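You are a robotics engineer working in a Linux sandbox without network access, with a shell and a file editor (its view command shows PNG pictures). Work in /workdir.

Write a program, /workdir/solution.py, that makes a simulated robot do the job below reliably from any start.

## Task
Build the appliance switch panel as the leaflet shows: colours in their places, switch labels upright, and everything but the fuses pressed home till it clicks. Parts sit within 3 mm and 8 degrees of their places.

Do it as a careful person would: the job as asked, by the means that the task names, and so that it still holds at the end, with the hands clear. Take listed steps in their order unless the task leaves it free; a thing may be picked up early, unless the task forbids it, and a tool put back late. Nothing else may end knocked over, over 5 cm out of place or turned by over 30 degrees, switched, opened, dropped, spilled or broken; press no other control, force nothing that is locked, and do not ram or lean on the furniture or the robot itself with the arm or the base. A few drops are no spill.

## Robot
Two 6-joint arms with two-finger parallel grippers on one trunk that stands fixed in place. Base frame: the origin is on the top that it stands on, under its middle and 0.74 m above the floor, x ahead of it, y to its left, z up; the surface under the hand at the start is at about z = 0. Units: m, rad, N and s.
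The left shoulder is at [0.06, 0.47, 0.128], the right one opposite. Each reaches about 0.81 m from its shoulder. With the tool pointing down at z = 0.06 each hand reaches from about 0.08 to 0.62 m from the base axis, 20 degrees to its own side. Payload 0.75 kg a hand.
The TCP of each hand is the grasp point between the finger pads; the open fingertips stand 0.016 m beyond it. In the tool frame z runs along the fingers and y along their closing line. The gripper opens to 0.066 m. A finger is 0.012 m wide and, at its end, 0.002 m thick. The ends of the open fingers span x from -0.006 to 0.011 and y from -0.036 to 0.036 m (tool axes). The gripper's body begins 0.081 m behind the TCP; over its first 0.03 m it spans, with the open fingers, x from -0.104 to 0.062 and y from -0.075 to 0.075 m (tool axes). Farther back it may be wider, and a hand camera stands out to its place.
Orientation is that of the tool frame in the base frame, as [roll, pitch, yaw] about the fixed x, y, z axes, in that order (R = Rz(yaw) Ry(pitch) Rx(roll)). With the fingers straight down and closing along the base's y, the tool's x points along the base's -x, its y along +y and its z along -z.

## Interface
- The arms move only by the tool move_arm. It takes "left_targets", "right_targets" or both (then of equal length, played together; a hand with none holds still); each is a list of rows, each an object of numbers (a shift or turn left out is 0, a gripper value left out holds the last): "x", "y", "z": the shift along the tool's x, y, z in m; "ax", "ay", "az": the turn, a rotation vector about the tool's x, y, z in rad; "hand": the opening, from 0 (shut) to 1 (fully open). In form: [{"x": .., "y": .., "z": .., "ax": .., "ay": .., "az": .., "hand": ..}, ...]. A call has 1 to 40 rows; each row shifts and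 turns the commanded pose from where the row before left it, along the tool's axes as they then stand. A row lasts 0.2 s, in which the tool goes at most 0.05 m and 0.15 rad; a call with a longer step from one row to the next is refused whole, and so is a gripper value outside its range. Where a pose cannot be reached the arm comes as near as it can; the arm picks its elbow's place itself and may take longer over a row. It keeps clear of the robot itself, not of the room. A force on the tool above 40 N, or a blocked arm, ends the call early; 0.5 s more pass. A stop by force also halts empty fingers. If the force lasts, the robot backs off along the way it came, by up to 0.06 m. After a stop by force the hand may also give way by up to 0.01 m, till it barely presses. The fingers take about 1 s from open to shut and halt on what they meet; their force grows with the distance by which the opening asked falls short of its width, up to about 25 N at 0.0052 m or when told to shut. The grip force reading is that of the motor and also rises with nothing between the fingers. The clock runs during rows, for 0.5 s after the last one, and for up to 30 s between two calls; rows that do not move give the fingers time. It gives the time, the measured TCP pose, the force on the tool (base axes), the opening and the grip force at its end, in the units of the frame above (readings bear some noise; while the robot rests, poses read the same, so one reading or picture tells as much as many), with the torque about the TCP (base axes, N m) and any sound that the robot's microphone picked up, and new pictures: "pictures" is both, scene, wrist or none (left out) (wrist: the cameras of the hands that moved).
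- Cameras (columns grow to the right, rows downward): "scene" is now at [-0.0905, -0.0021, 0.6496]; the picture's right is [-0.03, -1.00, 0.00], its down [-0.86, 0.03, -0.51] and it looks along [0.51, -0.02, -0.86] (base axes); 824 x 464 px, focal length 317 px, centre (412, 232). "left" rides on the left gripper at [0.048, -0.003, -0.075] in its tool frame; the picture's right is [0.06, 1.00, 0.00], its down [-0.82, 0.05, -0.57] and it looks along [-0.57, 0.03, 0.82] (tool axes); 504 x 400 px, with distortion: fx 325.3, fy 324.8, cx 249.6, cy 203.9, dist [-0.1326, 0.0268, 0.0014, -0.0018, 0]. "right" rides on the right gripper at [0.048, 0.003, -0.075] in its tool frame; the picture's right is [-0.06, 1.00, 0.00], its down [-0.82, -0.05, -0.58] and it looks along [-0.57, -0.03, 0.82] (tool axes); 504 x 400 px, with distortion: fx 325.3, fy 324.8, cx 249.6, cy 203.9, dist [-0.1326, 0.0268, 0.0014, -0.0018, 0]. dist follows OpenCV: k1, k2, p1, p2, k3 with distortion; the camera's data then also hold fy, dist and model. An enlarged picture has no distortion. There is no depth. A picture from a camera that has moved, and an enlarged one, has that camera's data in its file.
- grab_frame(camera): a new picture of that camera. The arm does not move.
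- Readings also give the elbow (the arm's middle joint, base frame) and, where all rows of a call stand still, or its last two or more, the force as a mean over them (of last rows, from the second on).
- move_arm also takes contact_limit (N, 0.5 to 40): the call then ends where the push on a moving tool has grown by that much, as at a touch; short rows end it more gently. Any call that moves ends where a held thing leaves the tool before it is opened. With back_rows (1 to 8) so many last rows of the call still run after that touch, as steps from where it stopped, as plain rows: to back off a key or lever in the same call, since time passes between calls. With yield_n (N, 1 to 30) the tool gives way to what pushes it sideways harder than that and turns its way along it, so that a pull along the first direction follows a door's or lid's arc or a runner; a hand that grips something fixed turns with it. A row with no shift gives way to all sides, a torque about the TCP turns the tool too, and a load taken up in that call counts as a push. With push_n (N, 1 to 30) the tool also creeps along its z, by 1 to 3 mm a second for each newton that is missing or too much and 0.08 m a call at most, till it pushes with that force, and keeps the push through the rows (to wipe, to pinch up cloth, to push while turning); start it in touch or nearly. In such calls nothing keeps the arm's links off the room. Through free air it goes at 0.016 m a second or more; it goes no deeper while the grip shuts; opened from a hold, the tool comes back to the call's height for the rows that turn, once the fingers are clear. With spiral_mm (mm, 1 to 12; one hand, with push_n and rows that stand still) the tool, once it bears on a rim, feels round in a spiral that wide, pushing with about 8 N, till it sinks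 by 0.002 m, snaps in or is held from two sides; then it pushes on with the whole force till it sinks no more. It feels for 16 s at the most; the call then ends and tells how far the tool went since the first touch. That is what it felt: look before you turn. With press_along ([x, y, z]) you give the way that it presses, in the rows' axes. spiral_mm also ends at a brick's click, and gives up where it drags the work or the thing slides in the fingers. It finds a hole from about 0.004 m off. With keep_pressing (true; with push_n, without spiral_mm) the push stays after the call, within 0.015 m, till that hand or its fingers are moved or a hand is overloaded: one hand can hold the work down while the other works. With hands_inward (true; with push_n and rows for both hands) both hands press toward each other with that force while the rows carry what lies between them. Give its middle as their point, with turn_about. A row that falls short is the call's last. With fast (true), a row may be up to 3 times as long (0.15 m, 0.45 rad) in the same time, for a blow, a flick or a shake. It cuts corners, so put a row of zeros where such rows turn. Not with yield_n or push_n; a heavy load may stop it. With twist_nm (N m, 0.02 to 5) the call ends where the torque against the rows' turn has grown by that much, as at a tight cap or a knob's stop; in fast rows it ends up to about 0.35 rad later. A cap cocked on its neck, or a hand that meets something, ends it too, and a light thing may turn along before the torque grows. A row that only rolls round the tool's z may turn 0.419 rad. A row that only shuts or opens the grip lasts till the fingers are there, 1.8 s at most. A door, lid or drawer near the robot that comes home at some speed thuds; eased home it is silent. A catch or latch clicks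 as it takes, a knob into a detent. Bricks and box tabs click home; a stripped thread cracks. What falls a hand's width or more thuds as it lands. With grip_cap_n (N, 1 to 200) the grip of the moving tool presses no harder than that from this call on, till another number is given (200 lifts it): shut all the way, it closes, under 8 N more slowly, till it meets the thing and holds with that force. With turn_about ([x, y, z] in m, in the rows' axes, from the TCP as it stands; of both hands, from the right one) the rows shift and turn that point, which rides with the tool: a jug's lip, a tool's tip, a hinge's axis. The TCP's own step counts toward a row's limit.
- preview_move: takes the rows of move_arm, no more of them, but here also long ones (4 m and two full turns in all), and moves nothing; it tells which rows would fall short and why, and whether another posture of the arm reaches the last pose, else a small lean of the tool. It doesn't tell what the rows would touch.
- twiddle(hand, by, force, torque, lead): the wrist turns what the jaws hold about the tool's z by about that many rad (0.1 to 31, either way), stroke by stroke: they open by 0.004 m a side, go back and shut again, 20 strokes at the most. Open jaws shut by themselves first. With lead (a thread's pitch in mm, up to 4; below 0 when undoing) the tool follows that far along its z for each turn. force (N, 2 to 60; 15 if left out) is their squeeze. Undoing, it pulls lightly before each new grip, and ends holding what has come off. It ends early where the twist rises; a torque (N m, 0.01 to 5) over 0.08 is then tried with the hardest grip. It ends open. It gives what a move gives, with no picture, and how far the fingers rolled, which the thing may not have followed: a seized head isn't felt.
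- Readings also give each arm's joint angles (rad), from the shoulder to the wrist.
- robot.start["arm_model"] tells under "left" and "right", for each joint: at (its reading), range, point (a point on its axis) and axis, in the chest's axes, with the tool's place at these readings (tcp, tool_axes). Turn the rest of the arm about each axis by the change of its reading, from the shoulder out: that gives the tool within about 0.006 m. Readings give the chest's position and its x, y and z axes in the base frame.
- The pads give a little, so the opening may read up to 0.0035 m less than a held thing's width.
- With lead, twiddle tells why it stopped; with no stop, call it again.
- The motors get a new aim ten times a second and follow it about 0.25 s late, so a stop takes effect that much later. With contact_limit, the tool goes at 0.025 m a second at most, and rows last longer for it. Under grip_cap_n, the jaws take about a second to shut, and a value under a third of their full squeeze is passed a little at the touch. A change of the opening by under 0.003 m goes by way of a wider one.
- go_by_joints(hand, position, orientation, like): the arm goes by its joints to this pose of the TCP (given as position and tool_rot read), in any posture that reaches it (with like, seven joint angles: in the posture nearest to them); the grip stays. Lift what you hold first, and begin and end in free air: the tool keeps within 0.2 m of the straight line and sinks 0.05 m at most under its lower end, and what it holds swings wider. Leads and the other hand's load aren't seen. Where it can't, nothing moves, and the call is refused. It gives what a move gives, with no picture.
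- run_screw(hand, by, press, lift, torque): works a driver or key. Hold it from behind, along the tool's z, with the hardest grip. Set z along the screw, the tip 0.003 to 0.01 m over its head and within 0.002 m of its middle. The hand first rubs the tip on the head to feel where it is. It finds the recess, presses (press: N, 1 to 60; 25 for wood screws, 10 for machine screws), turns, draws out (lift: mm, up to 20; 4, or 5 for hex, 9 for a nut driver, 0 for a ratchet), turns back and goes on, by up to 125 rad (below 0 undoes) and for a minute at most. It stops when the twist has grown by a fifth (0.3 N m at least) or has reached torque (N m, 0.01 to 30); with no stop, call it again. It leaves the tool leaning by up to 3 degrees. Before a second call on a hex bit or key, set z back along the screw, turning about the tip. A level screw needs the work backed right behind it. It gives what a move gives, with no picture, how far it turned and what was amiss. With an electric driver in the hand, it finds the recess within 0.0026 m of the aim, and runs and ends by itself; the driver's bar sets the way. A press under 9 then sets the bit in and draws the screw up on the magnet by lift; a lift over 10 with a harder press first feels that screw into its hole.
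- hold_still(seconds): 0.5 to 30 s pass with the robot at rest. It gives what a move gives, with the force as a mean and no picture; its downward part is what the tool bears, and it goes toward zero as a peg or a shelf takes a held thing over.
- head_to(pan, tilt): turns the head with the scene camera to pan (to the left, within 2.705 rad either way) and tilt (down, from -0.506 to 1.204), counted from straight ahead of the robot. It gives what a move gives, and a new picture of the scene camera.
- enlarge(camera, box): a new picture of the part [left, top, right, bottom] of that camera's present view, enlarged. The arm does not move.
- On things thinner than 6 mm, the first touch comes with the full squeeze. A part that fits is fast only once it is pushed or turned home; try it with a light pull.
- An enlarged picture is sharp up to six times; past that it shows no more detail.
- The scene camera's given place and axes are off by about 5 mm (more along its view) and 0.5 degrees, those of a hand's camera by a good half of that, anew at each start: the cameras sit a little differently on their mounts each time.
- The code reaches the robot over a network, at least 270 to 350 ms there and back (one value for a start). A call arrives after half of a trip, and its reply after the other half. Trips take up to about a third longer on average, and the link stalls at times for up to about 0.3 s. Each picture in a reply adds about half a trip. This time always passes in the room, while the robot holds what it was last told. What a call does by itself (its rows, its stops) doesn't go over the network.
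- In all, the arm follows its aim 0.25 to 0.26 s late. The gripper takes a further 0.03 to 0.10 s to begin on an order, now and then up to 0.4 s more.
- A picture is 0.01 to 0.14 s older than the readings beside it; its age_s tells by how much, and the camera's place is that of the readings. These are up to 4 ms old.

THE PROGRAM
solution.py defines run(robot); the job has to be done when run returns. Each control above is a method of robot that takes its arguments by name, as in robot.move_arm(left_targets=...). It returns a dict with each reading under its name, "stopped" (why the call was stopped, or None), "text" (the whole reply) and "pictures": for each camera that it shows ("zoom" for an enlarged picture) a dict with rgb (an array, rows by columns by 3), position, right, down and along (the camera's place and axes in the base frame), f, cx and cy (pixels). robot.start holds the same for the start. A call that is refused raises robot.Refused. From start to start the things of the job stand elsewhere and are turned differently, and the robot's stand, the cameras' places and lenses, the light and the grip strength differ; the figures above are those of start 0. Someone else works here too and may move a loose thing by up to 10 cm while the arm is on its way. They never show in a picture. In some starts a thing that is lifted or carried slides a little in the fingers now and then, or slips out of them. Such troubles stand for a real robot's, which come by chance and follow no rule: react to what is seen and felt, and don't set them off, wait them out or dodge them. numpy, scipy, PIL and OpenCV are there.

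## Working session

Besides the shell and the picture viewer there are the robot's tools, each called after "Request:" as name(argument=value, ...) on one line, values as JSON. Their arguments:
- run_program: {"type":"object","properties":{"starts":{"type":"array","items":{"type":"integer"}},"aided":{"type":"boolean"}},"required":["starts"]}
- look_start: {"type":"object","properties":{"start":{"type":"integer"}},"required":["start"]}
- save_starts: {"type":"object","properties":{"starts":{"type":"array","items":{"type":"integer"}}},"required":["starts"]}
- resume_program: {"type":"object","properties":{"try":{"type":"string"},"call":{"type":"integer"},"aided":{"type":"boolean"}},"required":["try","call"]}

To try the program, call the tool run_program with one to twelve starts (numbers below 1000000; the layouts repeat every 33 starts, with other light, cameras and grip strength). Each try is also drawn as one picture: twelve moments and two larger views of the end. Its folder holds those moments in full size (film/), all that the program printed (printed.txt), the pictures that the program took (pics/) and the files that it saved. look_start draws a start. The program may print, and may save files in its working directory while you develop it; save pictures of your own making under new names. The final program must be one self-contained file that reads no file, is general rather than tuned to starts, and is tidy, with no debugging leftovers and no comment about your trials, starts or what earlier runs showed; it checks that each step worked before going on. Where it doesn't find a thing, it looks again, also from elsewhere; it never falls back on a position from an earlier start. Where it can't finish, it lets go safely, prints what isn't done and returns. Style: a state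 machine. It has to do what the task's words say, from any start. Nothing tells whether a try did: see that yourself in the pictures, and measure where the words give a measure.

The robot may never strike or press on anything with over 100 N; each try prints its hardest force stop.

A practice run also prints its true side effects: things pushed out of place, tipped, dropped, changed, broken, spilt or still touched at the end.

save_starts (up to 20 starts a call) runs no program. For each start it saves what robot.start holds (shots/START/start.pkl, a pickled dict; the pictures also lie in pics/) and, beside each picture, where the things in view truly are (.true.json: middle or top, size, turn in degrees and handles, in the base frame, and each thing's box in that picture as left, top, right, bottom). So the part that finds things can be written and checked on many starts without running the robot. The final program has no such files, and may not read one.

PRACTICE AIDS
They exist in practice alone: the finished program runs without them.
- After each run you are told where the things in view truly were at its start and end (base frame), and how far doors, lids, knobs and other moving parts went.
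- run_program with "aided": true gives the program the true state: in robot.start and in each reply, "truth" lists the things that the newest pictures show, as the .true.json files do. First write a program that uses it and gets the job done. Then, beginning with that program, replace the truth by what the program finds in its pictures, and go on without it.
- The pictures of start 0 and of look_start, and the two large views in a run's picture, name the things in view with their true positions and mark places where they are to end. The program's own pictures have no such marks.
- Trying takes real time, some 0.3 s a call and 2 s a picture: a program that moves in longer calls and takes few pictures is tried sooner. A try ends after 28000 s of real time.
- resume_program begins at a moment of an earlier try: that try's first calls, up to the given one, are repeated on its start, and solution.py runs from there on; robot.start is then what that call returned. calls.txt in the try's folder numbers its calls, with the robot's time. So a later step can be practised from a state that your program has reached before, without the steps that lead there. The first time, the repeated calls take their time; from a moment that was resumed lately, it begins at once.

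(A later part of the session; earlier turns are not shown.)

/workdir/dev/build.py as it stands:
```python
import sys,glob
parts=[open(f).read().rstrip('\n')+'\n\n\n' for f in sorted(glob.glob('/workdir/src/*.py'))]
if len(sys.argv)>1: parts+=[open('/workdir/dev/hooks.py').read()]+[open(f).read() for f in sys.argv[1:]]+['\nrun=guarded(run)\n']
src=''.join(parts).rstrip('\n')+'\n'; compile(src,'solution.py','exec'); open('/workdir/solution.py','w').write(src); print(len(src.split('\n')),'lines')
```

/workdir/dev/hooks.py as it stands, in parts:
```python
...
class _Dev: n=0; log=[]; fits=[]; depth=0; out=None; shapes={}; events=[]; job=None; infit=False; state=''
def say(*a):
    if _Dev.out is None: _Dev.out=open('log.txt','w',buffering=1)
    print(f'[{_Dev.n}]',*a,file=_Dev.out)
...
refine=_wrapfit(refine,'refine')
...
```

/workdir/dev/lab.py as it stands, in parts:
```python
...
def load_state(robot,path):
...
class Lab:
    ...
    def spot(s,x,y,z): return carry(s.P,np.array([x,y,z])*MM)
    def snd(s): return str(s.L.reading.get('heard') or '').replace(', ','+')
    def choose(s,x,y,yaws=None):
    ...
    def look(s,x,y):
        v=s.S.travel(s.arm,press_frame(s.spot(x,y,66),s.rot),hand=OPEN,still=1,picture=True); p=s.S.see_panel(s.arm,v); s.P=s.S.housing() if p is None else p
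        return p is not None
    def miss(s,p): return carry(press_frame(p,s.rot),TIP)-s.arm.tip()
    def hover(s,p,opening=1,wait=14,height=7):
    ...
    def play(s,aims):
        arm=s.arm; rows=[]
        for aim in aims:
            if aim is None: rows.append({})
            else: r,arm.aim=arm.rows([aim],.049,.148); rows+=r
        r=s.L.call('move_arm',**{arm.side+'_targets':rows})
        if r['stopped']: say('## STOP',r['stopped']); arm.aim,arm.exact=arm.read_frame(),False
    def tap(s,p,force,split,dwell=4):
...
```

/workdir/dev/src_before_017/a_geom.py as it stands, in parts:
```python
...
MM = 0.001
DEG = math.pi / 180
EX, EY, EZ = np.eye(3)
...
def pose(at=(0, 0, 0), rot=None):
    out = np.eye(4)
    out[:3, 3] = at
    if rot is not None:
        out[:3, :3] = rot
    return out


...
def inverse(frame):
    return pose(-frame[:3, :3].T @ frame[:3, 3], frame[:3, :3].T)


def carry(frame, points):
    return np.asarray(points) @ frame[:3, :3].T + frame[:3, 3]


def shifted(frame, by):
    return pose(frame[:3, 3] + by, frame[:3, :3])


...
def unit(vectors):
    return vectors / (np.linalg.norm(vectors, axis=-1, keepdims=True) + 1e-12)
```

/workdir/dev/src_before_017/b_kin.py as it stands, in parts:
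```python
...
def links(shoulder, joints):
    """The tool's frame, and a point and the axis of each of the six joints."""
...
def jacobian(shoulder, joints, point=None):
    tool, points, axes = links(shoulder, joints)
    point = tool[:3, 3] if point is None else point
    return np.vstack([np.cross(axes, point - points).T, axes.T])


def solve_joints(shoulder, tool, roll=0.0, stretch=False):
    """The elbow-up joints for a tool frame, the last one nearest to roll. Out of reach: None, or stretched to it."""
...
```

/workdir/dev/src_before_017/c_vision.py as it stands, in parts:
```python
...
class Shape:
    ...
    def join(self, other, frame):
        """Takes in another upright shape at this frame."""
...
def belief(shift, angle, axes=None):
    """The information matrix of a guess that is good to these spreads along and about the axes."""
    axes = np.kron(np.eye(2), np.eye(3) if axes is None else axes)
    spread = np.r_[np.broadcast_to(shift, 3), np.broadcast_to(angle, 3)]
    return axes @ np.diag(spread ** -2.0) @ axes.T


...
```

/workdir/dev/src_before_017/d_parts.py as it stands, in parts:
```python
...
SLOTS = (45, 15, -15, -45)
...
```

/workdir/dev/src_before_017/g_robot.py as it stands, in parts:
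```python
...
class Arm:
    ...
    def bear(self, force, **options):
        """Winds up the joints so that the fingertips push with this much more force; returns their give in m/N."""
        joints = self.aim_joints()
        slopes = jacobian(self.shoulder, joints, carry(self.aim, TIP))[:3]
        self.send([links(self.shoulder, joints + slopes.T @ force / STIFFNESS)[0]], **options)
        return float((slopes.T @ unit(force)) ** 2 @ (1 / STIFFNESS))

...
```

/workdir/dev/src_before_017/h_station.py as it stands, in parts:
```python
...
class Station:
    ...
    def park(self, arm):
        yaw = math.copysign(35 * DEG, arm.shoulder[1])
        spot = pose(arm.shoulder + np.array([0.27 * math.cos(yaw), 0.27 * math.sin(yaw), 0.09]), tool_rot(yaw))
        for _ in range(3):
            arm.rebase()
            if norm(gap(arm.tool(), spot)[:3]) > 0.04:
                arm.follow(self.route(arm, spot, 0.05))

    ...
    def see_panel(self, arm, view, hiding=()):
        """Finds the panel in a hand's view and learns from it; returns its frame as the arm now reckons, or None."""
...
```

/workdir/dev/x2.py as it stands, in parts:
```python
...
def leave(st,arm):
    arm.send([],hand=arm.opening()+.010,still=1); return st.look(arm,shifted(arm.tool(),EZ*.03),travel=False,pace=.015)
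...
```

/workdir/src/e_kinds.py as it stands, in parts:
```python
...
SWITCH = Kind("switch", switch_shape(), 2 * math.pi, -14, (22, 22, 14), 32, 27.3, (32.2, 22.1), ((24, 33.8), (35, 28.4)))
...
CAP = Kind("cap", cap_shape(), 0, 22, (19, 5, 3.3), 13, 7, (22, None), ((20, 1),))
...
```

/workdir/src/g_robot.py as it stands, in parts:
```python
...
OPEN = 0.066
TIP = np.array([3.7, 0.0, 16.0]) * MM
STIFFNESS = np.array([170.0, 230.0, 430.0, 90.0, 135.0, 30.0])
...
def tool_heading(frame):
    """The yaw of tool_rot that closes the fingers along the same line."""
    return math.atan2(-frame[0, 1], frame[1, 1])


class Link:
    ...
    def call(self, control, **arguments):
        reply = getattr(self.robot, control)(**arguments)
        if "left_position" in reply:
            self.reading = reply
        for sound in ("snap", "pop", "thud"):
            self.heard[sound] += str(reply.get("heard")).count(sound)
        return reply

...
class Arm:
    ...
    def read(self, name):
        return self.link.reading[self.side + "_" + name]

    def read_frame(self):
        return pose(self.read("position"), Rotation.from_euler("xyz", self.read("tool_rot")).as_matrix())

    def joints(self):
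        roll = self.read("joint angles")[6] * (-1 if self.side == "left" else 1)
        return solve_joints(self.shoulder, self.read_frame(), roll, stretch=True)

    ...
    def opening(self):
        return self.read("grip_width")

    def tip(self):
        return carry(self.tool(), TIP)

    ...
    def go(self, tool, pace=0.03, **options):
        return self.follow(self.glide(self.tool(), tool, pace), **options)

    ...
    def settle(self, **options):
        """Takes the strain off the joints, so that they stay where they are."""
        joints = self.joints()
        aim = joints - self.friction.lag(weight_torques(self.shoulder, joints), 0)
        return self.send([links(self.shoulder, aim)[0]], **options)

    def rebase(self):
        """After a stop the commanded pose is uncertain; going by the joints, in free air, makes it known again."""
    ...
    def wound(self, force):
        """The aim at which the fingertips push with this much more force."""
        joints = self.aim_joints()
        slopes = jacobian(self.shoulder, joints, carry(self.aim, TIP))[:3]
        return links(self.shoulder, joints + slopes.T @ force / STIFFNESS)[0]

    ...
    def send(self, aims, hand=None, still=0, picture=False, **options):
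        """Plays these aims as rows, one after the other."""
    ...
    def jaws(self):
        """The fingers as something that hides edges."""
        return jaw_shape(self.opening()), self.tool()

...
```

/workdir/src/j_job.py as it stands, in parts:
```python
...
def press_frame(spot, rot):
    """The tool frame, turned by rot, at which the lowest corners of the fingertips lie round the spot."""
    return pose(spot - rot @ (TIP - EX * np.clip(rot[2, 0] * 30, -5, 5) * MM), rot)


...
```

View /workdir/runs/017_start14/film.png

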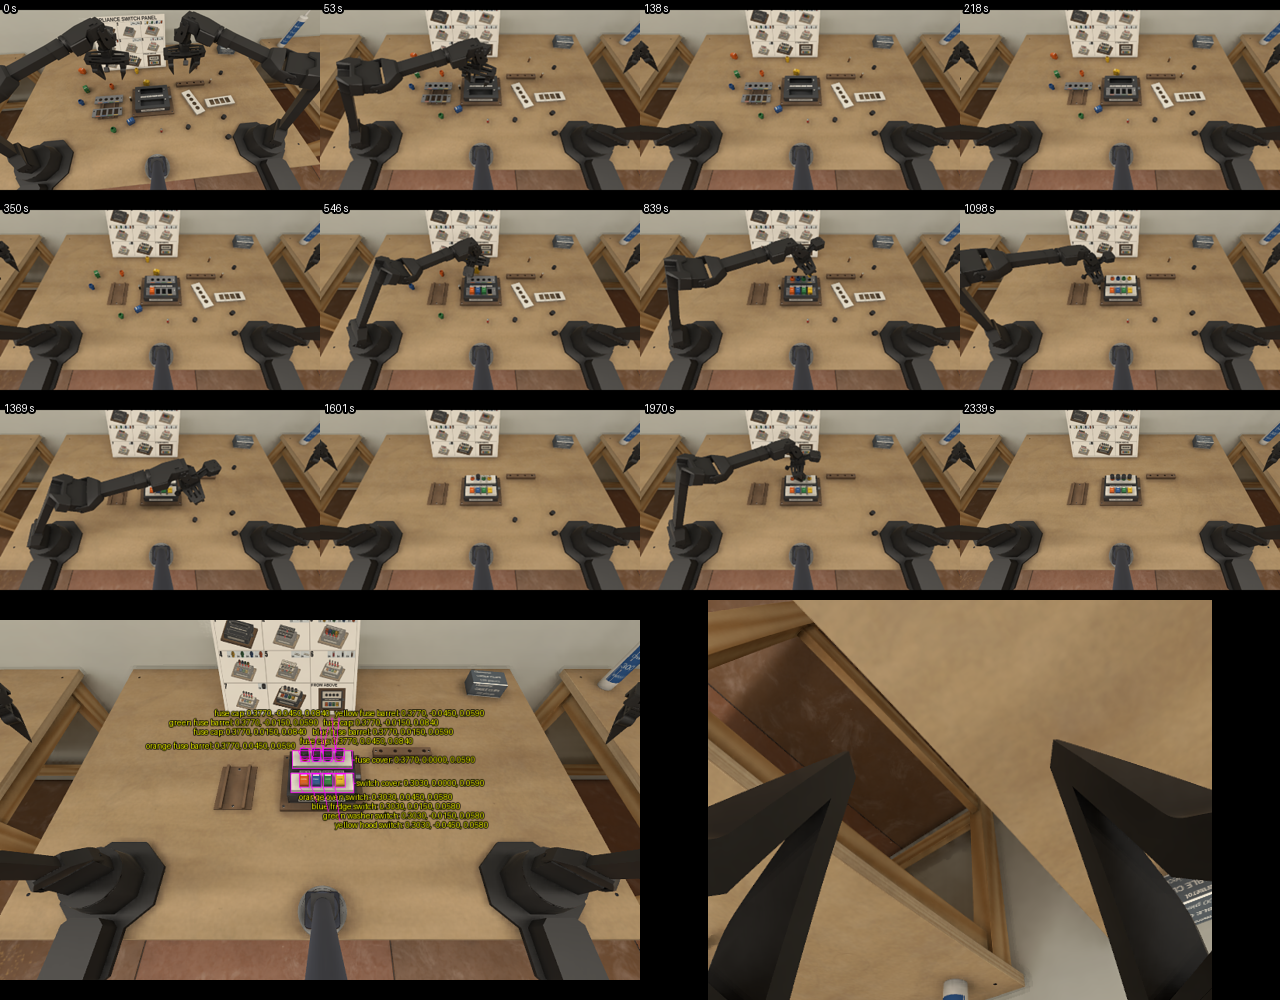

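```bash
cd /workdir
cat >> dev/lab.py <<'EOF'
def _shot(s,tag=''):
    arm=s.arm; arm.go(press_frame(s.spot(37,s.y,60),s.rot),.008,free=False); v=arm.send([],hand=OPEN,still=1,picture=True)
    P=s.S.see_panel(arm,v); P=s.P if P is None else P; out=[]
    for y in SLOTS:
        home=P@pose(np.array([37,y,22])*MM)
        f=refine([v],CAP.shape,shifted(home,EZ*1*MM),belief((.3*MM,.3*MM,2*MM),1*DEG),None,[(*arm.jaws(),.8*MM)],(3,2,1.5))
        out.append('%d:%.1f(%.2f)'%(y,(inverse(home)@f.frame)[2,3]*1e3,f.share))
    say('   shot',tag,' '.join(out))
Lab.shot=_shot
def _aim(s,force,gap=None):
    arm=s.arm; q=solve_joints(arm.shoulder,s.rest,arm.joints()[5],stretch=True); Jv=jacobian(arm.shoulder,q,carry(s.rest,TIP))[:3]
    down=q+Jv.T@(-force*EZ)/STIFFNESS; down[1]-=(s.gap if gap is None else gap)/Jv[2,1]; return links(arm.shoulder,down)[0]
Lab.aim=_aim
def _ramp(s,p,forces,stop=False,still=1):
    out=[]; h=Counter(s.L.heard); a=None
    for f in forces:
        s.play([s.aim(f)]+[None]*still); m=s.miss(p); out.append('%g:%.1f/%.0f%s'%(f,-m[2]*1e3,s.arm.read('contact_force')[2],'*'+s.snd() if s.snd() else ''))
        if stop and s.L.heard!=h: break
    say('   ramp',' '.join(out))
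Lab.ramp=_ramp
def _off(s):
    s.play([s.aim(0,-14*MM),None,None,s.rest])
    if s.snd(): say('   off',s.snd())
Lab.off=_off
def _begin(s,y,opening=1):
    s.y=y; s.choose(37,y); s.look(37,y); p=s.spot(37,y,43.2); say('## cap',y,s.arm.side,s.tilt); s.hover(p,opening); return p
Lab.begin=_begin
def _taps(s,p,forces,split=1):
    h=Counter(s.L.heard)
    for f in forces:
        s.tap(p,f,split)
        if s.L.heard!=h: return True
Lab.taps=_taps
EOF
cat > dev/x11.py <<'EOF'
def run(robot):
    J=load_state(robot,'/workdir/runs/019_start35/state.pkl'); B=Lab(J)
    p=B.begin(15); B.taps(p,[7,8.5,8.5,8.5,8.5,8.5,10,10]); B.shot('after taps')
    B.hover(p); B.ramp(p,list(range(6,21,2))+[14,8]); B.off(); B.shot('after ramp')
    p=B.begin(-15); B.ramp(p,[5,6,7,8,9,8,7,6,5,4,3,2,1,0,-2],stop=True); B.off(); B.ramp(p,[7,9,7,5,3,0],stop=True); B.off(); B.shot('after slow')
    p=B.begin(45); B.taps(p,[4]*4+[5.5]*4+[7]*4); B.shot('after light taps')
    B.arm.go(press_frame(B.spot(37,45,60),B.rot),.008)
    B.choose(37,45,[90*DEG,-90*DEG,180*DEG,0]); say(tool_heading(B.rot)/DEG,B.tilt)
    B.S.park(B.arm)
EOF
python3 dev/build.py dev/lab.py dev/x11.py
```

```text
2394 lines
```

Request:
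resume_program(try="019_start35", call=381)

```text
start 35: the program ran to its end; ended at 1175 s after 91 calls; force stops 0; side effects: none; picture: runs/020_start35/film.png
truly, at the start (base frame, m): brown fuse middle [0.557, -0.115, 0.019], turned -73.0 degrees; black fuse middle [0.309, -0.467, 0.019], turned 170.0 degrees; brown fuse middle [0.512, 0.056, 0.019], turned -157.0 degrees; red fuse middle [0.33, -0.136, 0.019], turned -95.0 degrees; fuse yoke middle [0.364, 0.296, 0.018], turned -90.0 degrees; fuse cover middle [0.382, -0.233, 0.007], turned -87.0 degrees; switch yoke middle [0.285, 0.285, 0.018], turned -90.0 degrees; switch cover middle [0.189, -0.165, 0.007], turned 52.0 degrees; orange oven switch middle [0.5, -0.004, 0.02], turned -31.0 degrees; orange fuse barrel middle [0.485, 0.098, 0.021], turned -1.0 degrees; fuse cap middle [0.321, -0.265, 0.01], turned 122.0 degrees; blue fridge switch middle [0.493, 0.16, 0.02], turned -96.0 degrees; blue fuse barrel middle [0.275, 0.475, 0.021], turned 151.0 degrees; fuse cap middle [0.3, -0.1, 0.01], turned 83.0 degrees; green washer switch middle [0.333, 0.531, 0.02], turned -64.0 degrees; green fuse barrel middle [0.164, 0.258, 0.021], turned 125.0 degrees
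truly, at the end (base frame, m): fuse cover middle [0.377, 0.05, 0.059], turned 90.0 degrees; switch yoke middle [0.285, 0.285, 0.018], turned -90.0 degrees; switch cover middle [0.189, -0.165, 0.007], turned 52.0 degrees; orange oven switch middle [0.5, -0.004, 0.02], turned -31.0 degrees; orange fuse barrel middle [0.377, 0.095, 0.059], turned -47.0 degrees; fuse cap middle [0.377, 0.005, 0.086], turned 138.0 degrees; blue fridge switch middle [0.493, 0.16, 0.02], turned -96.0 degrees; blue fuse barrel middle [0.377, 0.065, 0.059], turned 108.0 degrees; fuse cap middle [0.377, 0.095, 0.086], turned 52.0 degrees; green washer switch middle [0.333, 0.531, 0.02], turned -64.0 degrees; green fuse barrel middle [0.377, 0.035, 0.059], turned 126.0 degrees; fuse cap middle [0.377, 0.035, 0.086], turned 165.0 degrees; yellow hood switch middle [0.157, 0.099, 0.02], turned -104.0 degrees; fuse cap middle [0.377, 0.065, 0.086], turned -14.0 degrees
```

```bash
cd /workdir; grep -v '!!' runs/020_start35/log.txt | cut -c1-220 | head -60
```

```text
[1] ## cap 15 left 5
[4]    hover drift[0.12 0.28 0.50] miss[-0.16 0.39 -3.86]
[6]    tap 7.0N  F[-1.  0.  1.] moved[-0.58 1.05] h1.0 ;  end [-0.34 0.75 3.50]
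[8]    tap 8.5N  F[ 0. -1.  3.] moved[-0.67 0.64] h0.3 ;  end [0.39 -0.59 -0.90]
[10]    tap 8.5N  F[-0.  0.  4.] moved[-0.45 0.83] h0.2 ;  end [-0.52 0.93 0.30]
[12]    tap 8.5N  F[-2.  4.  1.] moved[-0.55 0.53] h-0.1 ; snap end [0.57 -0.89 1.30]
[14]    shot after taps 45:0.1(0.82) 15:0.2(0.74) -15:0.7(0.73) -45:0.6(0.73)
[17]    hover drift[1.10 -0.66 0.80] miss[-0.79 -0.60 -3.27]
[27]    ramp 6:0.2/1 8:-0.0/9 10:-0.0/5 12:-0.1/15 14:-0.0/12 16:-0.1/18 18:-0.1/15 20:-0.1/16 14:-0.1/15 8:0.1/5
[30]    shot after ramp 45:0.2(0.82) 15:0.2(0.71) -15:0.6(0.71) -45:0.6(0.73)
[31] ## cap -15 left 10
[34]    hover drift[0.47 -0.89 1.01] miss[0.04 -0.04 -0.84]
[49]    ramp 5:4.3/0 6:4.0/2 7:1.5/3 8:0.0/2 9:-0.2/2 8:-0.2/3 7:-0.2/2 6:0.3/0 5:0.0/2 4:0.0/-0 3:-0.1/4 2:-0.1/1 1:0.0/0 0:0.2/-2 -2:0.5/-0
[56]    ramp 7:0.8/0 9:-0.3/3 7:-0.2/1 5:-0.1/1 3:0.2/3 0:0.3/-2
[59]    shot after slow 45:0.8(1.00) 15:0.6(0.81) -15:1.1(0.74) -45:0.7(0.72)
[60] ## cap 45 left 5
[63]    hover drift[0.14 -0.05 1.00] miss[-0.26 -0.74 -1.93]
[65]    tap 4.0N  F[-0.  0.  1.] moved[-0.11 0.09] h5.0 ;  end [0.44 0.48 2.80]
[67]    tap 4.0N  F[-0.  0.  0.] moved[-0.64 0.05] h5.3 ;  end [-0.45 0.14 3.70]
[69]    tap 4.0N  F[ 2. -1.  2.] moved[-0.13 0.04] h4.8 ;  end [0.14 -0.85 -3.80]
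[71]    tap 4.0N  F[-2.  2. -0.] moved[-0.18 0.62] h3.0 ;  end [0.11 0.21 0.40]
[73]    tap 5.5N  F[-1.  0.  0.] moved[-0.82 0.41] h2.5 ;  end [-0.51 0.29 0.20]
[75]    tap 5.5N  F[ 1. -1.  2.] moved[-0.57 0.71] h0.5 ;  end [0.31 -0.53 0.50]
[77]    tap 5.5N  F[-1.  1.  0.] moved[0.01 0.25] h2.7 ;  end [-0.12 0.12 -0.90]
[79]    tap 5.5N  F[-2.  2. -0.] moved[-0.43 1.09] h1.6 ;  end [0.21 0.29 1.60]
[81]    tap 7.0N  F[-2.  4.  1.] moved[-0.35 0.51] h0.0 ;  end [-0.01 0.11 -1.20]
[83]    tap 7.0N  F[-0.  1.  1.] moved[-0.23 0.59] h1.0 ;  end [0.16 -0.32 1.10]
[85]    tap 7.0N  F[-2.  2.  1.] moved[-0.29 0.72] h0.1 ;  end [0.67 -0.33 -0.80]
[87]    tap 7.0N  F[-2.  3.  1.] moved[-1.17 1.32] h0.1 ;  end [-0.90 0.72 0.50]
[89]    shot after light taps 45:0.2(0.73) 15:0.5(0.70) -15:1.3(0.73) -45:0.9(0.68)
[90] -90.0 5
```

```bash
cd /workdir
cat >> dev/lab.py <<'EOF'
def _cycle(s,p,force,up=14):
    out=[]
    for name,aims in (('down',[s.aim(force*.6,s.gap*.6),s.aim(force),None]),('hold',[None]*6),('up',[s.aim(0,-up*MM),None]),('back',[s.rest])):
        s.play(aims); m=-s.miss(p)*1e3; out.append('%s %.1f,%.1f,%.1f/%.0f%s'%(name,*m,s.arm.read('contact_force')[2],' *'+s.snd() if s.snd() else ''))
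    say('   cyc',force,' | '.join(out))
Lab.cycle=_cycle
def _pull(s,y):
    s.y=y; s.choose(37,y,[90*DEG,-90*DEG]); s.look(37,y); arm=s.arm; out=[]
    T=press_frame(s.spot(37,y,30),s.rot); arm.go(shifted(T,EZ*20*MM),.01,hand=32*MM,still=3); arm.go(T,.005,free=False); arm.settle()
    arm.send([],hand=0,still=3,grip_cap_n=8); out.append('grip %.1f %s'%(arm.opening()*1e3,s.snd())); z=arm.tip()[2]
    for k in range(14):
        arm.send([arm.wound(EZ*2)],still=1); out.append('%.1f/%.0f%s'%((arm.tip()[2]-z)*1e3,arm.read('contact_force')[2],'*'+s.snd() if s.snd() else ''))
        if arm.tip()[2]-z>7*MM: break
    arm.send([],still=1,picture=True); say('## pull',y,' '.join(out),'pic',_Dev.n)
    arm.send([],hand=32*MM,still=3,grip_cap_n=200); arm.go(shifted(T,EZ*30*MM),.008,free=False)
Lab.pull=_pull
EOF
cat > dev/x12.py <<'EOF'
def run(robot):
    J=load_state(robot,'/workdir/runs/019_start35/state.pkl'); B=Lab(J); done=[]
    for y in (15,-15,45,-45):
        p=B.begin(y); h=Counter(B.L.heard); f=9
        for k in range(7):
            B.cycle(p,f)
            if B.L.heard!=h: done.append(y); break
            f+=.3
        B.arm.go(press_frame(p+EZ*20*MM,B.rot),.008,free=False)
    for y in done[:2]: B.pull(y)
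    B.S.park(B.arm)
EOF
python3 dev/build.py dev/lab.py dev/x12.py
```

```text
2412 lines
```

Request:
resume_program(try="019_start35", call=381)

```text
start 35: the program ran to its end; ended at 1216 s after 116 calls; force stops 0; side effects: none; picture: runs/021_start35/film.png
truly, at the start (base frame, m): brown fuse middle [0.557, -0.115, 0.019], turned -73.0 degrees; black fuse middle [0.309, -0.467, 0.019], turned 170.0 degrees; brown fuse middle [0.512, 0.056, 0.019], turned -157.0 degrees; red fuse middle [0.33, -0.136, 0.019], turned -95.0 degrees; fuse yoke middle [0.364, 0.296, 0.018], turned -90.0 degrees; fuse cover middle [0.382, -0.233, 0.007], turned -87.0 degrees; switch yoke middle [0.285, 0.285, 0.018], turned -90.0 degrees; switch cover middle [0.189, -0.165, 0.007], turned 52.0 degrees; orange oven switch middle [0.5, -0.004, 0.02], turned -31.0 degrees; orange fuse barrel middle [0.485, 0.098, 0.021], turned -1.0 degrees; fuse cap middle [0.321, -0.265, 0.01], turned 122.0 degrees; blue fridge switch middle [0.493, 0.16, 0.02], turned -96.0 degrees; blue fuse barrel middle [0.275, 0.475, 0.021], turned 151.0 degrees; fuse cap middle [0.3, -0.1, 0.01], turned 83.0 degrees; green washer switch middle [0.333, 0.531, 0.02], turned -64.0 degrees; green fuse barrel middle [0.164, 0.258, 0.021], turned 125.0 degrees
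truly, at the end (base frame, m): fuse cover middle [0.377, 0.05, 0.06], turned 90.0 degrees; switch yoke middle [0.285, 0.285, 0.018], turned -90.0 degrees; switch cover middle [0.189, -0.165, 0.007], turned 52.0 degrees; orange oven switch middle [0.5, -0.004, 0.02], turned -31.0 degrees; orange fuse barrel middle [0.377, 0.095, 0.06], turned -47.0 degrees; fuse cap middle [0.378, 0.005, 0.087], turned 138.0 degrees; blue fridge switch middle [0.493, 0.16, 0.02], turned -96.0 degrees; fuse cap middle [0.377, 0.094, 0.086], turned 66.0 degrees; green washer switch middle [0.333, 0.531, 0.02], turned -64.0 degrees; green fuse barrel middle [0.377, 0.035, 0.06], turned 127.0 degrees; fuse cap middle [0.38, 0.033, 0.093], turned 170.0 degrees; yellow hood switch middle [0.157, 0.099, 0.02], turned -104.0 degrees; fuse cap middle [0.377, 0.065, 0.087], turned -13.0 degrees
```

```bash
cd /workdir; grep -v '!!' runs/021_start35/log.txt | cut -c1-220 | head -60
```

```text
[1] ## cap 15 left 5
[4]    hover drift[0.92 -0.07 1.00] miss[-0.54 -0.83 -2.13]
[8]    cyc 9 down 0.4,1.3,0.2/5 | hold 0.3,1.4,0.0/6 | up 0.7,0.8,12.8/-1 | back 0.9,0.9,13.1/0
[12]    cyc 9.3 down -0.1,1.8,0.0/4 | hold 0.0,1.7,-0.1/5 | up 0.2,1.1,10.9/-3 | back 0.2,1.0,11.3/0
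[16]    cyc 9.600000000000001 down -0.4,1.7,-0.2/4 | hold -0.3,1.5,-0.1/4 | up 0.4,0.6,10.6/-0 | back 0.8,0.2,10.9/1
[20]    cyc 9.900000000000002 down 0.3,1.1,0.0/8 | hold 0.2,1.2,-0.3/7 | up 0.3,0.6,11.2/-1 | back 0.7,0.0,11.5/2
[24]    cyc 10.200000000000003 down -0.2,1.5,-0.1/7 | hold -0.2,1.6,-0.3/8 | up 0.3,1.1,11.6/-1 | back 1.1,0.2,12.1/2
[28]    cyc 10.500000000000004 down 0.1,1.5,-0.4/10 | hold 0.1,1.7,-0.6/9 | up -0.5,0.7,10.4/-1 | back -0.1,-0.3,12.2/-2
[32]    cyc 10.800000000000004 down -1.0,1.4,0.0/9 | hold -1.1,1.4,-0.3/9 | up -1.0,0.4,10.1/-2 | back -0.6,-0.1,11.2/1
[34] ## cap -15 left 10
[37]    hover drift[0.35 -0.66 2.61] miss[-1.06 0.86 -2.17]
[41]    cyc 9 down 0.2,0.4,-0.0/7 | hold 0.3,0.3,-0.1/9 | up 0.9,-0.6,12.6/0 *snap | back 1.7,-1.1,12.9/-1
[43] ## cap 45 left 5
[46]    hover drift[0.20 0.35 1.10] miss[0.02 -0.74 -2.92]
[50]    cyc 9 down -0.6,1.6,-0.2/6 | hold -0.7,1.7,-0.5/9 | up -0.2,1.1,14.6/-1 | back 0.2,0.7,14.8/1
[54]    cyc 9.3 down -0.7,1.9,-0.3/4 | hold -0.7,1.9,-0.4/4 | up -0.2,1.2,12.1/-2 | back -0.3,0.7,13.5/-2
[58]    cyc 9.600000000000001 down -1.1,1.6,-0.3/5 | hold -1.0,1.6,-0.3/5 | up -0.8,0.7,13.2/-1 | back -0.6,0.6,13.6/-0
[62]    cyc 9.900000000000002 down -0.7,1.9,-0.3/4 | hold -0.7,1.8,-0.3/4 | up -0.2,1.2,13.7/-2 | back 0.1,0.5,14.0/0
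[66]    cyc 10.200000000000003 down -0.8,1.7,-0.2/8 | hold -0.8,1.8,-0.4/9 | up -0.3,1.2,13.4/-2 | back -0.2,1.2,13.6/1
[70]    cyc 10.500000000000004 down -1.5,2.3,-0.4/7 | hold -1.3,2.2,-0.5/9 | up -0.8,1.3,11.9/-2 *snap | back -0.4,1.3,13.3/0
[72] ## cap -45 left 15
[75]    hover drift[0.14 -0.65 2.21] miss[0.42 0.65 -3.38]
[79]    cyc 9 down -1.6,1.2,-0.1/7 | hold -1.7,1.2,-0.3/8 | up -1.3,0.6,10.1/-3 | back -1.3,-0.1,10.7/-2
[83]    cyc 9.3 down -1.8,0.6,0.1/5 | hold -1.8,0.6,0.0/6 | up -1.6,0.3,11.6/-0 *snap | back -1.5,0.1,11.9/-1
[98] ## pull -15 grip 21.4 pop+pop -0.1/-2 0.2/-1 1.6/-1 2.1/-4 2.8/-2 4.7/-3 5.9/-3 12.8/-1*pop pic 98
[113] ## pull 45 grip 21.9  0.1/0 0.3/-1 0.8/1 1.6/-4 3.3/-1*pop+pop 5.8/-3 10.7/-2 pic 113
```

```bash
cd /workdir
cat >> dev/lab.py <<'EOF'
def _aim2(s,force,side):
    """side: (radial, tangential) m by the wrist"""
    arm=s.arm; q=solve_joints(arm.shoulder,s.aim(force),arm.joints()[5],stretch=True); Jv=jacobian(arm.shoulder,q,carry(s.rest,TIP))[:3]
    q[3:5]+=np.linalg.solve(s.axes()@Jv[:,3:5],side); return links(arm.shoulder,q)[0]
Lab.aim2=_aim2
def _axes(s):
    r=unit((s.rest[:3,3]-s.arm.shoulder)*(1,1,0)); return np.array([r,np.cross(EZ,r)])
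Lab.axes=_axes
def _rd(s,p):
    m=-s.miss(p)*1e3; F=np.array(s.arm.read('contact_force')); return np.r_[s.axes()@m,m[2]],np.r_[s.axes()@F,F[2]]
Lab.rd=_rd
def _walk(s,p,steps,name):
    h=Counter(s.L.heard); out=[]
    for f,a,b in steps:
        s.play([s.aim2(f,np.array([a,b])*MM),None]); m,F=s.rd(p); out.append('%.1f,%.1f,%.1f/%.0f%s'%(*m,F[2],' *'+s.snd() if s.snd() else ''))
        if s.L.heard!=h: break
    say('   walk',name,' '.join(out)); return s.L.heard!=h
Lab.walk=_walk
EOF
cat > dev/x13.py <<'EOF'
def run(robot):
    J=load_state(robot,'/workdir/runs/019_start35/state.pkl'); B=Lab(J)
    for y,f in ((15,8.5),(-15,10),(45,9),(-45,9)):
        p=B.begin(y); say('   at',B.rd(p)[0])
        line=[.5,1,1.5,2,2.5,3,2,1,.5,0,-.5,-1,-1.5,-2,-2.5,-1.5,-.5,0,.5,1]
        (B.walk(p,[(7,0,0),(8,0,0),(f,0,0)],'load') or B.walk(p,[(f,a,0) for a in line],'radial') or B.walk(p,[(f,1,a) for a in line[:17]],'tang')
          or B.walk(p,[(f+k,1,0) for k in range(1,10)],'more'))
        B.off(); B.arm.go(press_frame(p+EZ*20*MM,B.rot),.008,free=False)
    B.S.park(B.arm)
EOF
python3 dev/build.py dev/lab.py dev/x13.py
```

```text
2428 lines
```

Request:
resume_program(try="019_start35", call=381)

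```text
start 35: the program ran to its end; ended at 1204 s after 127 calls; force stops 0; side effects: none; picture: runs/022_start35/film.png
truly, at the start (base frame, m): brown fuse middle [0.557, -0.115, 0.019], turned -73.0 degrees; black fuse middle [0.309, -0.467, 0.019], turned 170.0 degrees; brown fuse middle [0.512, 0.056, 0.019], turned -157.0 degrees; red fuse middle [0.33, -0.136, 0.019], turned -95.0 degrees; fuse yoke middle [0.364, 0.296, 0.018], turned -90.0 degrees; fuse cover middle [0.382, -0.233, 0.007], turned -87.0 degrees; switch yoke middle [0.285, 0.285, 0.018], turned -90.0 degrees; switch cover middle [0.189, -0.165, 0.007], turned 52.0 degrees; orange oven switch middle [0.5, -0.004, 0.02], turned -31.0 degrees; orange fuse barrel middle [0.485, 0.098, 0.021], turned -1.0 degrees; fuse cap middle [0.321, -0.265, 0.01], turned 122.0 degrees; blue fridge switch middle [0.493, 0.16, 0.02], turned -96.0 degrees; blue fuse barrel middle [0.275, 0.475, 0.021], turned 151.0 degrees; fuse cap middle [0.3, -0.1, 0.01], turned 83.0 degrees; green washer switch middle [0.333, 0.531, 0.02], turned -64.0 degrees; green fuse barrel middle [0.164, 0.258, 0.021], turned 125.0 degrees
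truly, at the end (base frame, m): fuse cover middle [0.377, 0.05, 0.059], turned 90.0 degrees; switch yoke middle [0.285, 0.285, 0.018], turned -90.0 degrees; switch cover middle [0.189, -0.165, 0.007], turned 52.0 degrees; orange oven switch middle [0.5, -0.004, 0.02], turned -31.0 degrees; fuse cap middle [0.377, 0.005, 0.084], turned 138.0 degrees; blue fridge switch middle [0.493, 0.16, 0.02], turned -96.0 degrees; fuse cap middle [0.377, 0.095, 0.084], turned 52.0 degrees; green washer switch middle [0.333, 0.531, 0.02], turned -64.0 degrees; green fuse barrel middle [0.377, 0.035, 0.059], turned 126.0 degrees; fuse cap middle [0.377, 0.035, 0.084], turned 166.0 degrees; yellow hood switch middle [0.157, 0.099, 0.02], turned -104.0 degrees; yellow fuse barrel middle [0.377, 0.005, 0.059], turned 78.0 degrees; fuse cap middle [0.377, 0.065, 0.084], turned -14.0 degrees
```

```bash
cd /workdir; grep -v '!!' runs/022_start35/log.txt | cut -c1-420 | head -60
```

```text
[1] ## cap 15 left 5
[4]    hover drift[0.92 -0.07 1.00] miss[-0.54 -0.83 -2.13]
[4]    at [-0.3  0.9  9.1]
[7]    walk load -1.3,1.4,1.1/2 -1.5,1.6,-0.1/7 -1.5,1.5,-0.2/8
[27]    walk radial -1.6,1.4,-0.2/6 -1.4,1.2,-0.2/6 -1.0,1.4,-0.1/7 -0.9,1.2,0.1/7 -0.7,1.2,0.2/5 0.8,1.1,0.0/7 0.8,1.0,-0.1/6 -0.1,1.0,-0.3/7 -0.2,1.1,-0.1/7 -0.8,0.8,0.0/6 -0.8,0.8,0.0/6 -1.0,0.8,0.0/6 -1.1,0.8,-0.1/6 -2.5,1.8,-0.5/4 -2.6,1.7,-0.6/6 -2.6,1.7,-0.6/4 -2.4,1.4,-0.5/5 -2.3,1.4,-0.5/6 -1.4,1.1,-0.2/8 -1.3,0.9,-0.2/7
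[44]    walk tang -1.2,0.9,-0.1/5 -0.9,0.9,0.0/6 -0.9,0.9,0.0/6 -1.0,1.6,0.1/4 -0.9,1.5,0.1/5 -0.5,1.7,0.0/7 -0.5,1.5,-0.1/6 -0.4,1.4,0.0/7 -0.4,1.3,-0.1/7 -0.4,1.2,0.0/7 -0.3,1.1,0.0/6 -0.4,1.0,0.0/7 -0.3,0.9,0.0/7 -0.3,0.8,0.0/6 -0.3,0.8,0.0/7 -0.3,0.8,0.0/7 -0.6,1.0,-1.3/12 *snap+pop
[47] ## cap -15 left 10
[50]    hover drift[0.98 -0.60 0.11] miss[0.66 1.16 -0.14]
[50]    at [ 0.6 -1.2  7.1]
[53]    walk load -0.9,-1.3,2.9/2 -1.5,-1.3,0.2/2 -0.8,-1.4,-0.1/8
[73]    walk radial -0.9,-1.5,-0.2/8 -0.8,-1.5,-0.1/5 -0.7,-1.5,0.0/5 0.1,-1.4,0.0/7 0.1,-1.4,-0.1/8 0.2,-1.5,-0.1/6 0.2,-1.5,-0.1/7 -0.5,-1.5,0.0/6 -0.5,-1.4,0.1/5 -0.5,-1.4,0.1/5 -0.6,-1.4,0.0/9 -0.6,-1.4,-0.1/8 -0.8,-1.5,-0.1/8 -1.4,-1.7,-0.1/7 -3.2,-1.8,-0.3/4 -3.0,-2.0,-0.2/4 -1.5,-1.6,0.1/8 -1.4,-1.6,0.1/5 -1.3,-1.5,0.2/4 -1.2,-1.5,0.2/4
[90]    walk tang -0.2,-1.6,-0.2/8 -0.2,-1.6,-0.3/9 -0.2,-1.2,-0.3/8 -0.2,-1.2,-0.3/7 -0.1,-1.1,-0.3/6 0.3,-0.9,-0.1/8 -0.4,-1.1,-0.1/6 -0.6,-1.2,0.0/7 -0.6,-1.2,-0.1/8 -0.5,-1.4,-0.2/8 -0.4,-1.6,-0.1/5 -0.3,-2.1,0.0/9 -0.3,-2.1,0.0/8 -0.3,-2.1,0.0/8 -0.6,-2.4,0.1/6 -0.5,-2.3,0.1/7 -0.5,-1.6,0.1/6
[92]    walk more -0.4,-1.5,0.1/8 -0.4,-1.5,-1.2/14 *snap
[93]    off pop
[95] ## cap 45 left 5
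[98]    hover drift[0.13 -0.26 1.20] miss[-0.51 -0.30 -2.36]
[98]    at [0.1 0.6 9.4]
[101]    walk load -0.9,0.6,0.2/1 -0.9,0.6,-0.0/2 -0.6,0.6,-0.1/7
[108]    walk radial -0.6,0.6,-0.2/8 -0.6,0.6,-0.2/8 0.2,0.7,-0.3/8 0.3,0.6,-0.3/9 0.3,0.6,-0.3/8 0.6,0.3,-0.1/8 0.4,0.6,-1.1/9 *snap
[109]    off pop
[111] ## cap -45 left 15
[114]    hover drift[0.21 -0.52 2.40] miss[0.21 0.12 -2.26]
[114]    at [-0.  -0.2  9.3]
[117]    walk load -2.7,-0.0,0.6/3 -2.9,-0.0,0.4/4 -2.5,-0.0,0.4/4
[124]    walk radial -2.4,0.0,0.4/5 -2.3,0.0,0.3/5 -0.5,-0.1,0.4/9 -0.4,-0.3,0.2/10 -0.5,-0.5,0.2/6 -0.4,-0.8,0.1/8 -0.6,-0.4,-0.8/11 *snap+pop
```

```bash
cd /workdir; cat >> dev/lab.py <<'EOF'
def _way(s):
    arm=s.arm; q=arm.joints(); Jv=jacobian(arm.shoulder,q,carry(arm.read_frame(),TIP))[:3]
    return unit(Jv@(Jv.T@-EZ/STIFFNESS))
Lab.way=_way
def _bear(s,p,n,rows=6,**k):
    arm=s.arm; along=(arm.aim[:3,:3].T@s.way()).tolist()
    r=s.L.call('move_arm',**{arm.side+'_targets':[{}]*rows},push_n=n,press_along=along,**k); m,F=s.rd(p); arm.exact=False
    mf=r.get(arm.side+'_mean force')
    return '%g:%.1f,%.1f,%.1f/%.0f,%.0f,%.0f%s%s'%(n,*m,*F,' *'+s.snd() if s.snd() else '',' STOP' if r['stopped'] else '')
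Lab.bear=_bear
def _bears(s,p,ns,**k):
    h=Counter(s.L.heard); out=[]
    for n in ns:
        out.append(s.bear(p,n,**k))
        if s.L.heard!=h: break
    say('   bear',k,' '.join(out)); return s.L.heard!=h
Lab.bears=_bears
def _leave(s,p):
    arm=s.arm; out=[]; d=arm.aim[:3,:3].T@-s.way()
    for k in range(3):
        s.L.call('move_arm',**{arm.side+'_targets':[dict(zip('xyz',map(float,d*4*MM)))]*2}); m,F=s.rd(p); out.append('%.1f,%.1f,%.1f/%.0f%s'%(*m,F[2],' *'+s.snd() if s.snd() else ''))
    say('   leave',' '.join(out)); arm.aim=arm.read_frame(); arm.exact=False; arm.rebase()
Lab.leave=_leave
EOF
cat > dev/x14.py <<'EOF'
def run(robot):
    J=load_state(robot,'/workdir/runs/019_start35/state.pkl'); B=Lab(J)
    for y,k in ((15,dict(keep_pressing=True)),(-15,dict(keep_pressing=True,yield_n=1)),(45,dict()),(-45,dict(keep_pressing=True))):
        p=B.begin(y); say('   at',B.rd(p)[0])
        B.walk(p,[(3,0,0),(5,0,0),(6,0,0)],'near')
        B.bears(p,[1,2,3,4,5,6,7,8,9,10,11,12,13,14] if y!=-45 else [8,10,12],**k)
        B.bears(p,[1],rows=10,**k); B.leave(p)
    B.S.park(B.arm)
EOF
python3 dev/build.py dev/lab.py dev/x14.py
```

```text
2450 lines
```

Request:
resume_program(try="019_start35", call=381)

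```text
start 35: the program ran to its end; ended at 1173 s after 74 calls; force stops 0; side effects: none; picture: runs/023_start35/film.png
truly, at the start (base frame, m): brown fuse middle [0.557, -0.115, 0.019], turned -73.0 degrees; black fuse middle [0.309, -0.467, 0.019], turned 170.0 degrees; brown fuse middle [0.512, 0.056, 0.019], turned -157.0 degrees; red fuse middle [0.33, -0.136, 0.019], turned -95.0 degrees; fuse yoke middle [0.364, 0.296, 0.018], turned -90.0 degrees; fuse cover middle [0.382, -0.233, 0.007], turned -87.0 degrees; switch yoke middle [0.285, 0.285, 0.018], turned -90.0 degrees; switch cover middle [0.189, -0.165, 0.007], turned 52.0 degrees; orange oven switch middle [0.5, -0.004, 0.02], turned -31.0 degrees; orange fuse barrel middle [0.485, 0.098, 0.021], turned -1.0 degrees; fuse cap middle [0.321, -0.265, 0.01], turned 122.0 degrees; blue fridge switch middle [0.493, 0.16, 0.02], turned -96.0 degrees; blue fuse barrel middle [0.275, 0.475, 0.021], turned 151.0 degrees; fuse cap middle [0.3, -0.1, 0.01], turned 83.0 degrees; green washer switch middle [0.333, 0.531, 0.02], turned -64.0 degrees; green fuse barrel middle [0.164, 0.258, 0.021], turned 125.0 degrees
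truly, at the end (base frame, m): fuse cover middle [0.377, 0.05, 0.059], turned 90.0 degrees; switch yoke middle [0.285, 0.285, 0.018], turned -90.0 degrees; switch cover middle [0.189, -0.165, 0.007], turned 52.0 degrees; orange oven switch middle [0.5, -0.004, 0.02], turned -31.0 degrees; fuse cap middle [0.377, 0.005, 0.084], turned 138.0 degrees; blue fridge switch middle [0.493, 0.16, 0.02], turned -96.0 degrees; fuse cap middle [0.377, 0.095, 0.084], turned 52.0 degrees; green washer switch middle [0.333, 0.531, 0.02], turned -64.0 degrees; green fuse barrel middle [0.377, 0.035, 0.059], turned 126.0 degrees; fuse cap middle [0.377, 0.035, 0.084], turned 166.0 degrees; yellow hood switch middle [0.157, 0.099, 0.02], turned -104.0 degrees; yellow fuse barrel middle [0.377, 0.005, 0.059], turned 78.0 degrees; fuse cap middle [0.377, 0.065, 0.084], turned -14.0 degrees
```

```bash
cd /workdir; grep -v '!!' runs/023_start35/log.txt | cut -c1-420 | head -60; grep '!!' runs/023_start35/log.txt | cut -d' ' -f2- | cut -c1-200 | sed 's/[0-9.-]\+/#/g' | sort | uniq -c
```

```text
[1] ## cap 15 left 5
[6]    hover drift[0.62 -0.75 2.30] miss[0.47 1.92 -6.16] | drift[-0.13 0.76 -1.80] miss[0.26 -0.35 -2.87]
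[6]    at [-0.4  0.   9.9]
[9]    walk near -1.2,-0.3,2.7/1 -2.1,-0.3,-0.0/3 -2.1,-0.3,-0.0/3
[17]    bear {'keep_pressing': True} 1:-2.0,-0.2,-0.0/-3,-1,3 2:-1.8,-0.2,-0.1/-2,0,6 3:-1.7,-0.2,-0.1/-3,-1,6 4:-1.5,-0.3,-0.2/-1,-1,7 5:-1.3,-0.2,-0.2/1,-1,8 6:-1.4,-0.3,-0.3/3,1,10 7:-1.4,-0.3,-0.3/3,-1,10 8:-1.5,-0.6,-1.4/2,-0,13 *snap
[18]    bear {'rows': 10, 'keep_pressing': True} 1:-2.0,-0.5,-1.4/-2,1,8
[21]    leave -0.1,-0.6,6.0/-2 0.4,-0.4,12.8/-2 2.6,-0.4,22.3/-1
[23] ## cap -15 left 10
[26]    hover drift[0.55 0.16 1.61] miss[-0.24 0.18 -3.46]
[26]    at [ 0.3  0.1 10.5]
[29]    walk near -0.0,0.2,6.2/2 -0.9,0.1,2.3/1 -1.3,0.1,0.3/1
[35]    bear {'keep_pressing': True, 'yield_n': 1} 1:-1.1,0.2,0.1/-2,-0,4 2:-1.0,0.2,0.1/-1,-0,4 3:-0.7,0.2,0.0/-2,-2,5 4:-0.8,0.3,0.0/1,0,6 5:-1.0,0.2,0.0/-2,-0,5 6:-1.0,-0.3,-1.3/4,0,8 *snap
[36]    bear {'rows': 10, 'keep_pressing': True, 'yield_n': 1} 1:-2.6,-0.1,-1.4/0,1,7 *pop
[39]    leave -2.3,0.0,5.1/-1 -0.3,0.0,12.6/-1 0.6,0.2,20.6/-2
[41] ## cap 45 left 5
[44]    hover drift[1.03 -0.75 2.30] miss[-1.18 -0.17 -4.35]
[44]    at [ 0.6  1.  11.3]
[47]    walk near -0.8,1.0,3.3/-0 -0.8,0.8,2.6/2 -2.1,1.1,-0.0/2
[55]    bear {} 1:-2.0,1.1,-0.2/-1,-0,4 2:-2.0,1.1,-0.2/-1,0,4 3:-1.8,1.1,-0.2/-0,0,5 4:-1.7,1.2,-0.3/-1,-1,6 5:-1.7,1.1,-0.3/-1,-0,7 6:-1.6,1.2,-0.3/-1,-0,9 7:-1.3,1.2,-0.4/-1,1,10 8:-1.8,1.1,-1.4/1,-0,12 *snap
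[56]    bear {'rows': 10} 1:-1.8,1.1,-1.2/1,0,4
[59]    leave -1.6,1.0,2.2/-1 0.1,0.9,9.3/-2 1.8,0.9,17.6/-2
[61] ## cap -45 left 15
[64]    hover drift[-0.19 0.58 0.21] miss[0.47 0.62 -0.75]
[64]    at [ 0.2 -0.7  7.7]
[67]    walk near 0.0,-0.5,7.6/2 -2.1,-0.3,0.7/-2 -1.8,-0.3,0.7/2
[68]    bear {'keep_pressing': True} 8:-0.8,-0.5,-0.8/-2,0,8 *snap+pop+pop
[69]    bear {'rows': 10, 'keep_pressing': True} 1:-1.2,-0.5,-0.7/-2,-0,6 *snap
[72]    leave -1.0,-0.8,2.7/-0 0.7,-0.9,10.5/-2 2.4,-0.6,18.0/-2
      1    !! heard: pop
      4    !! heard: snap
      1    !! heard: snap, pop, pop
```

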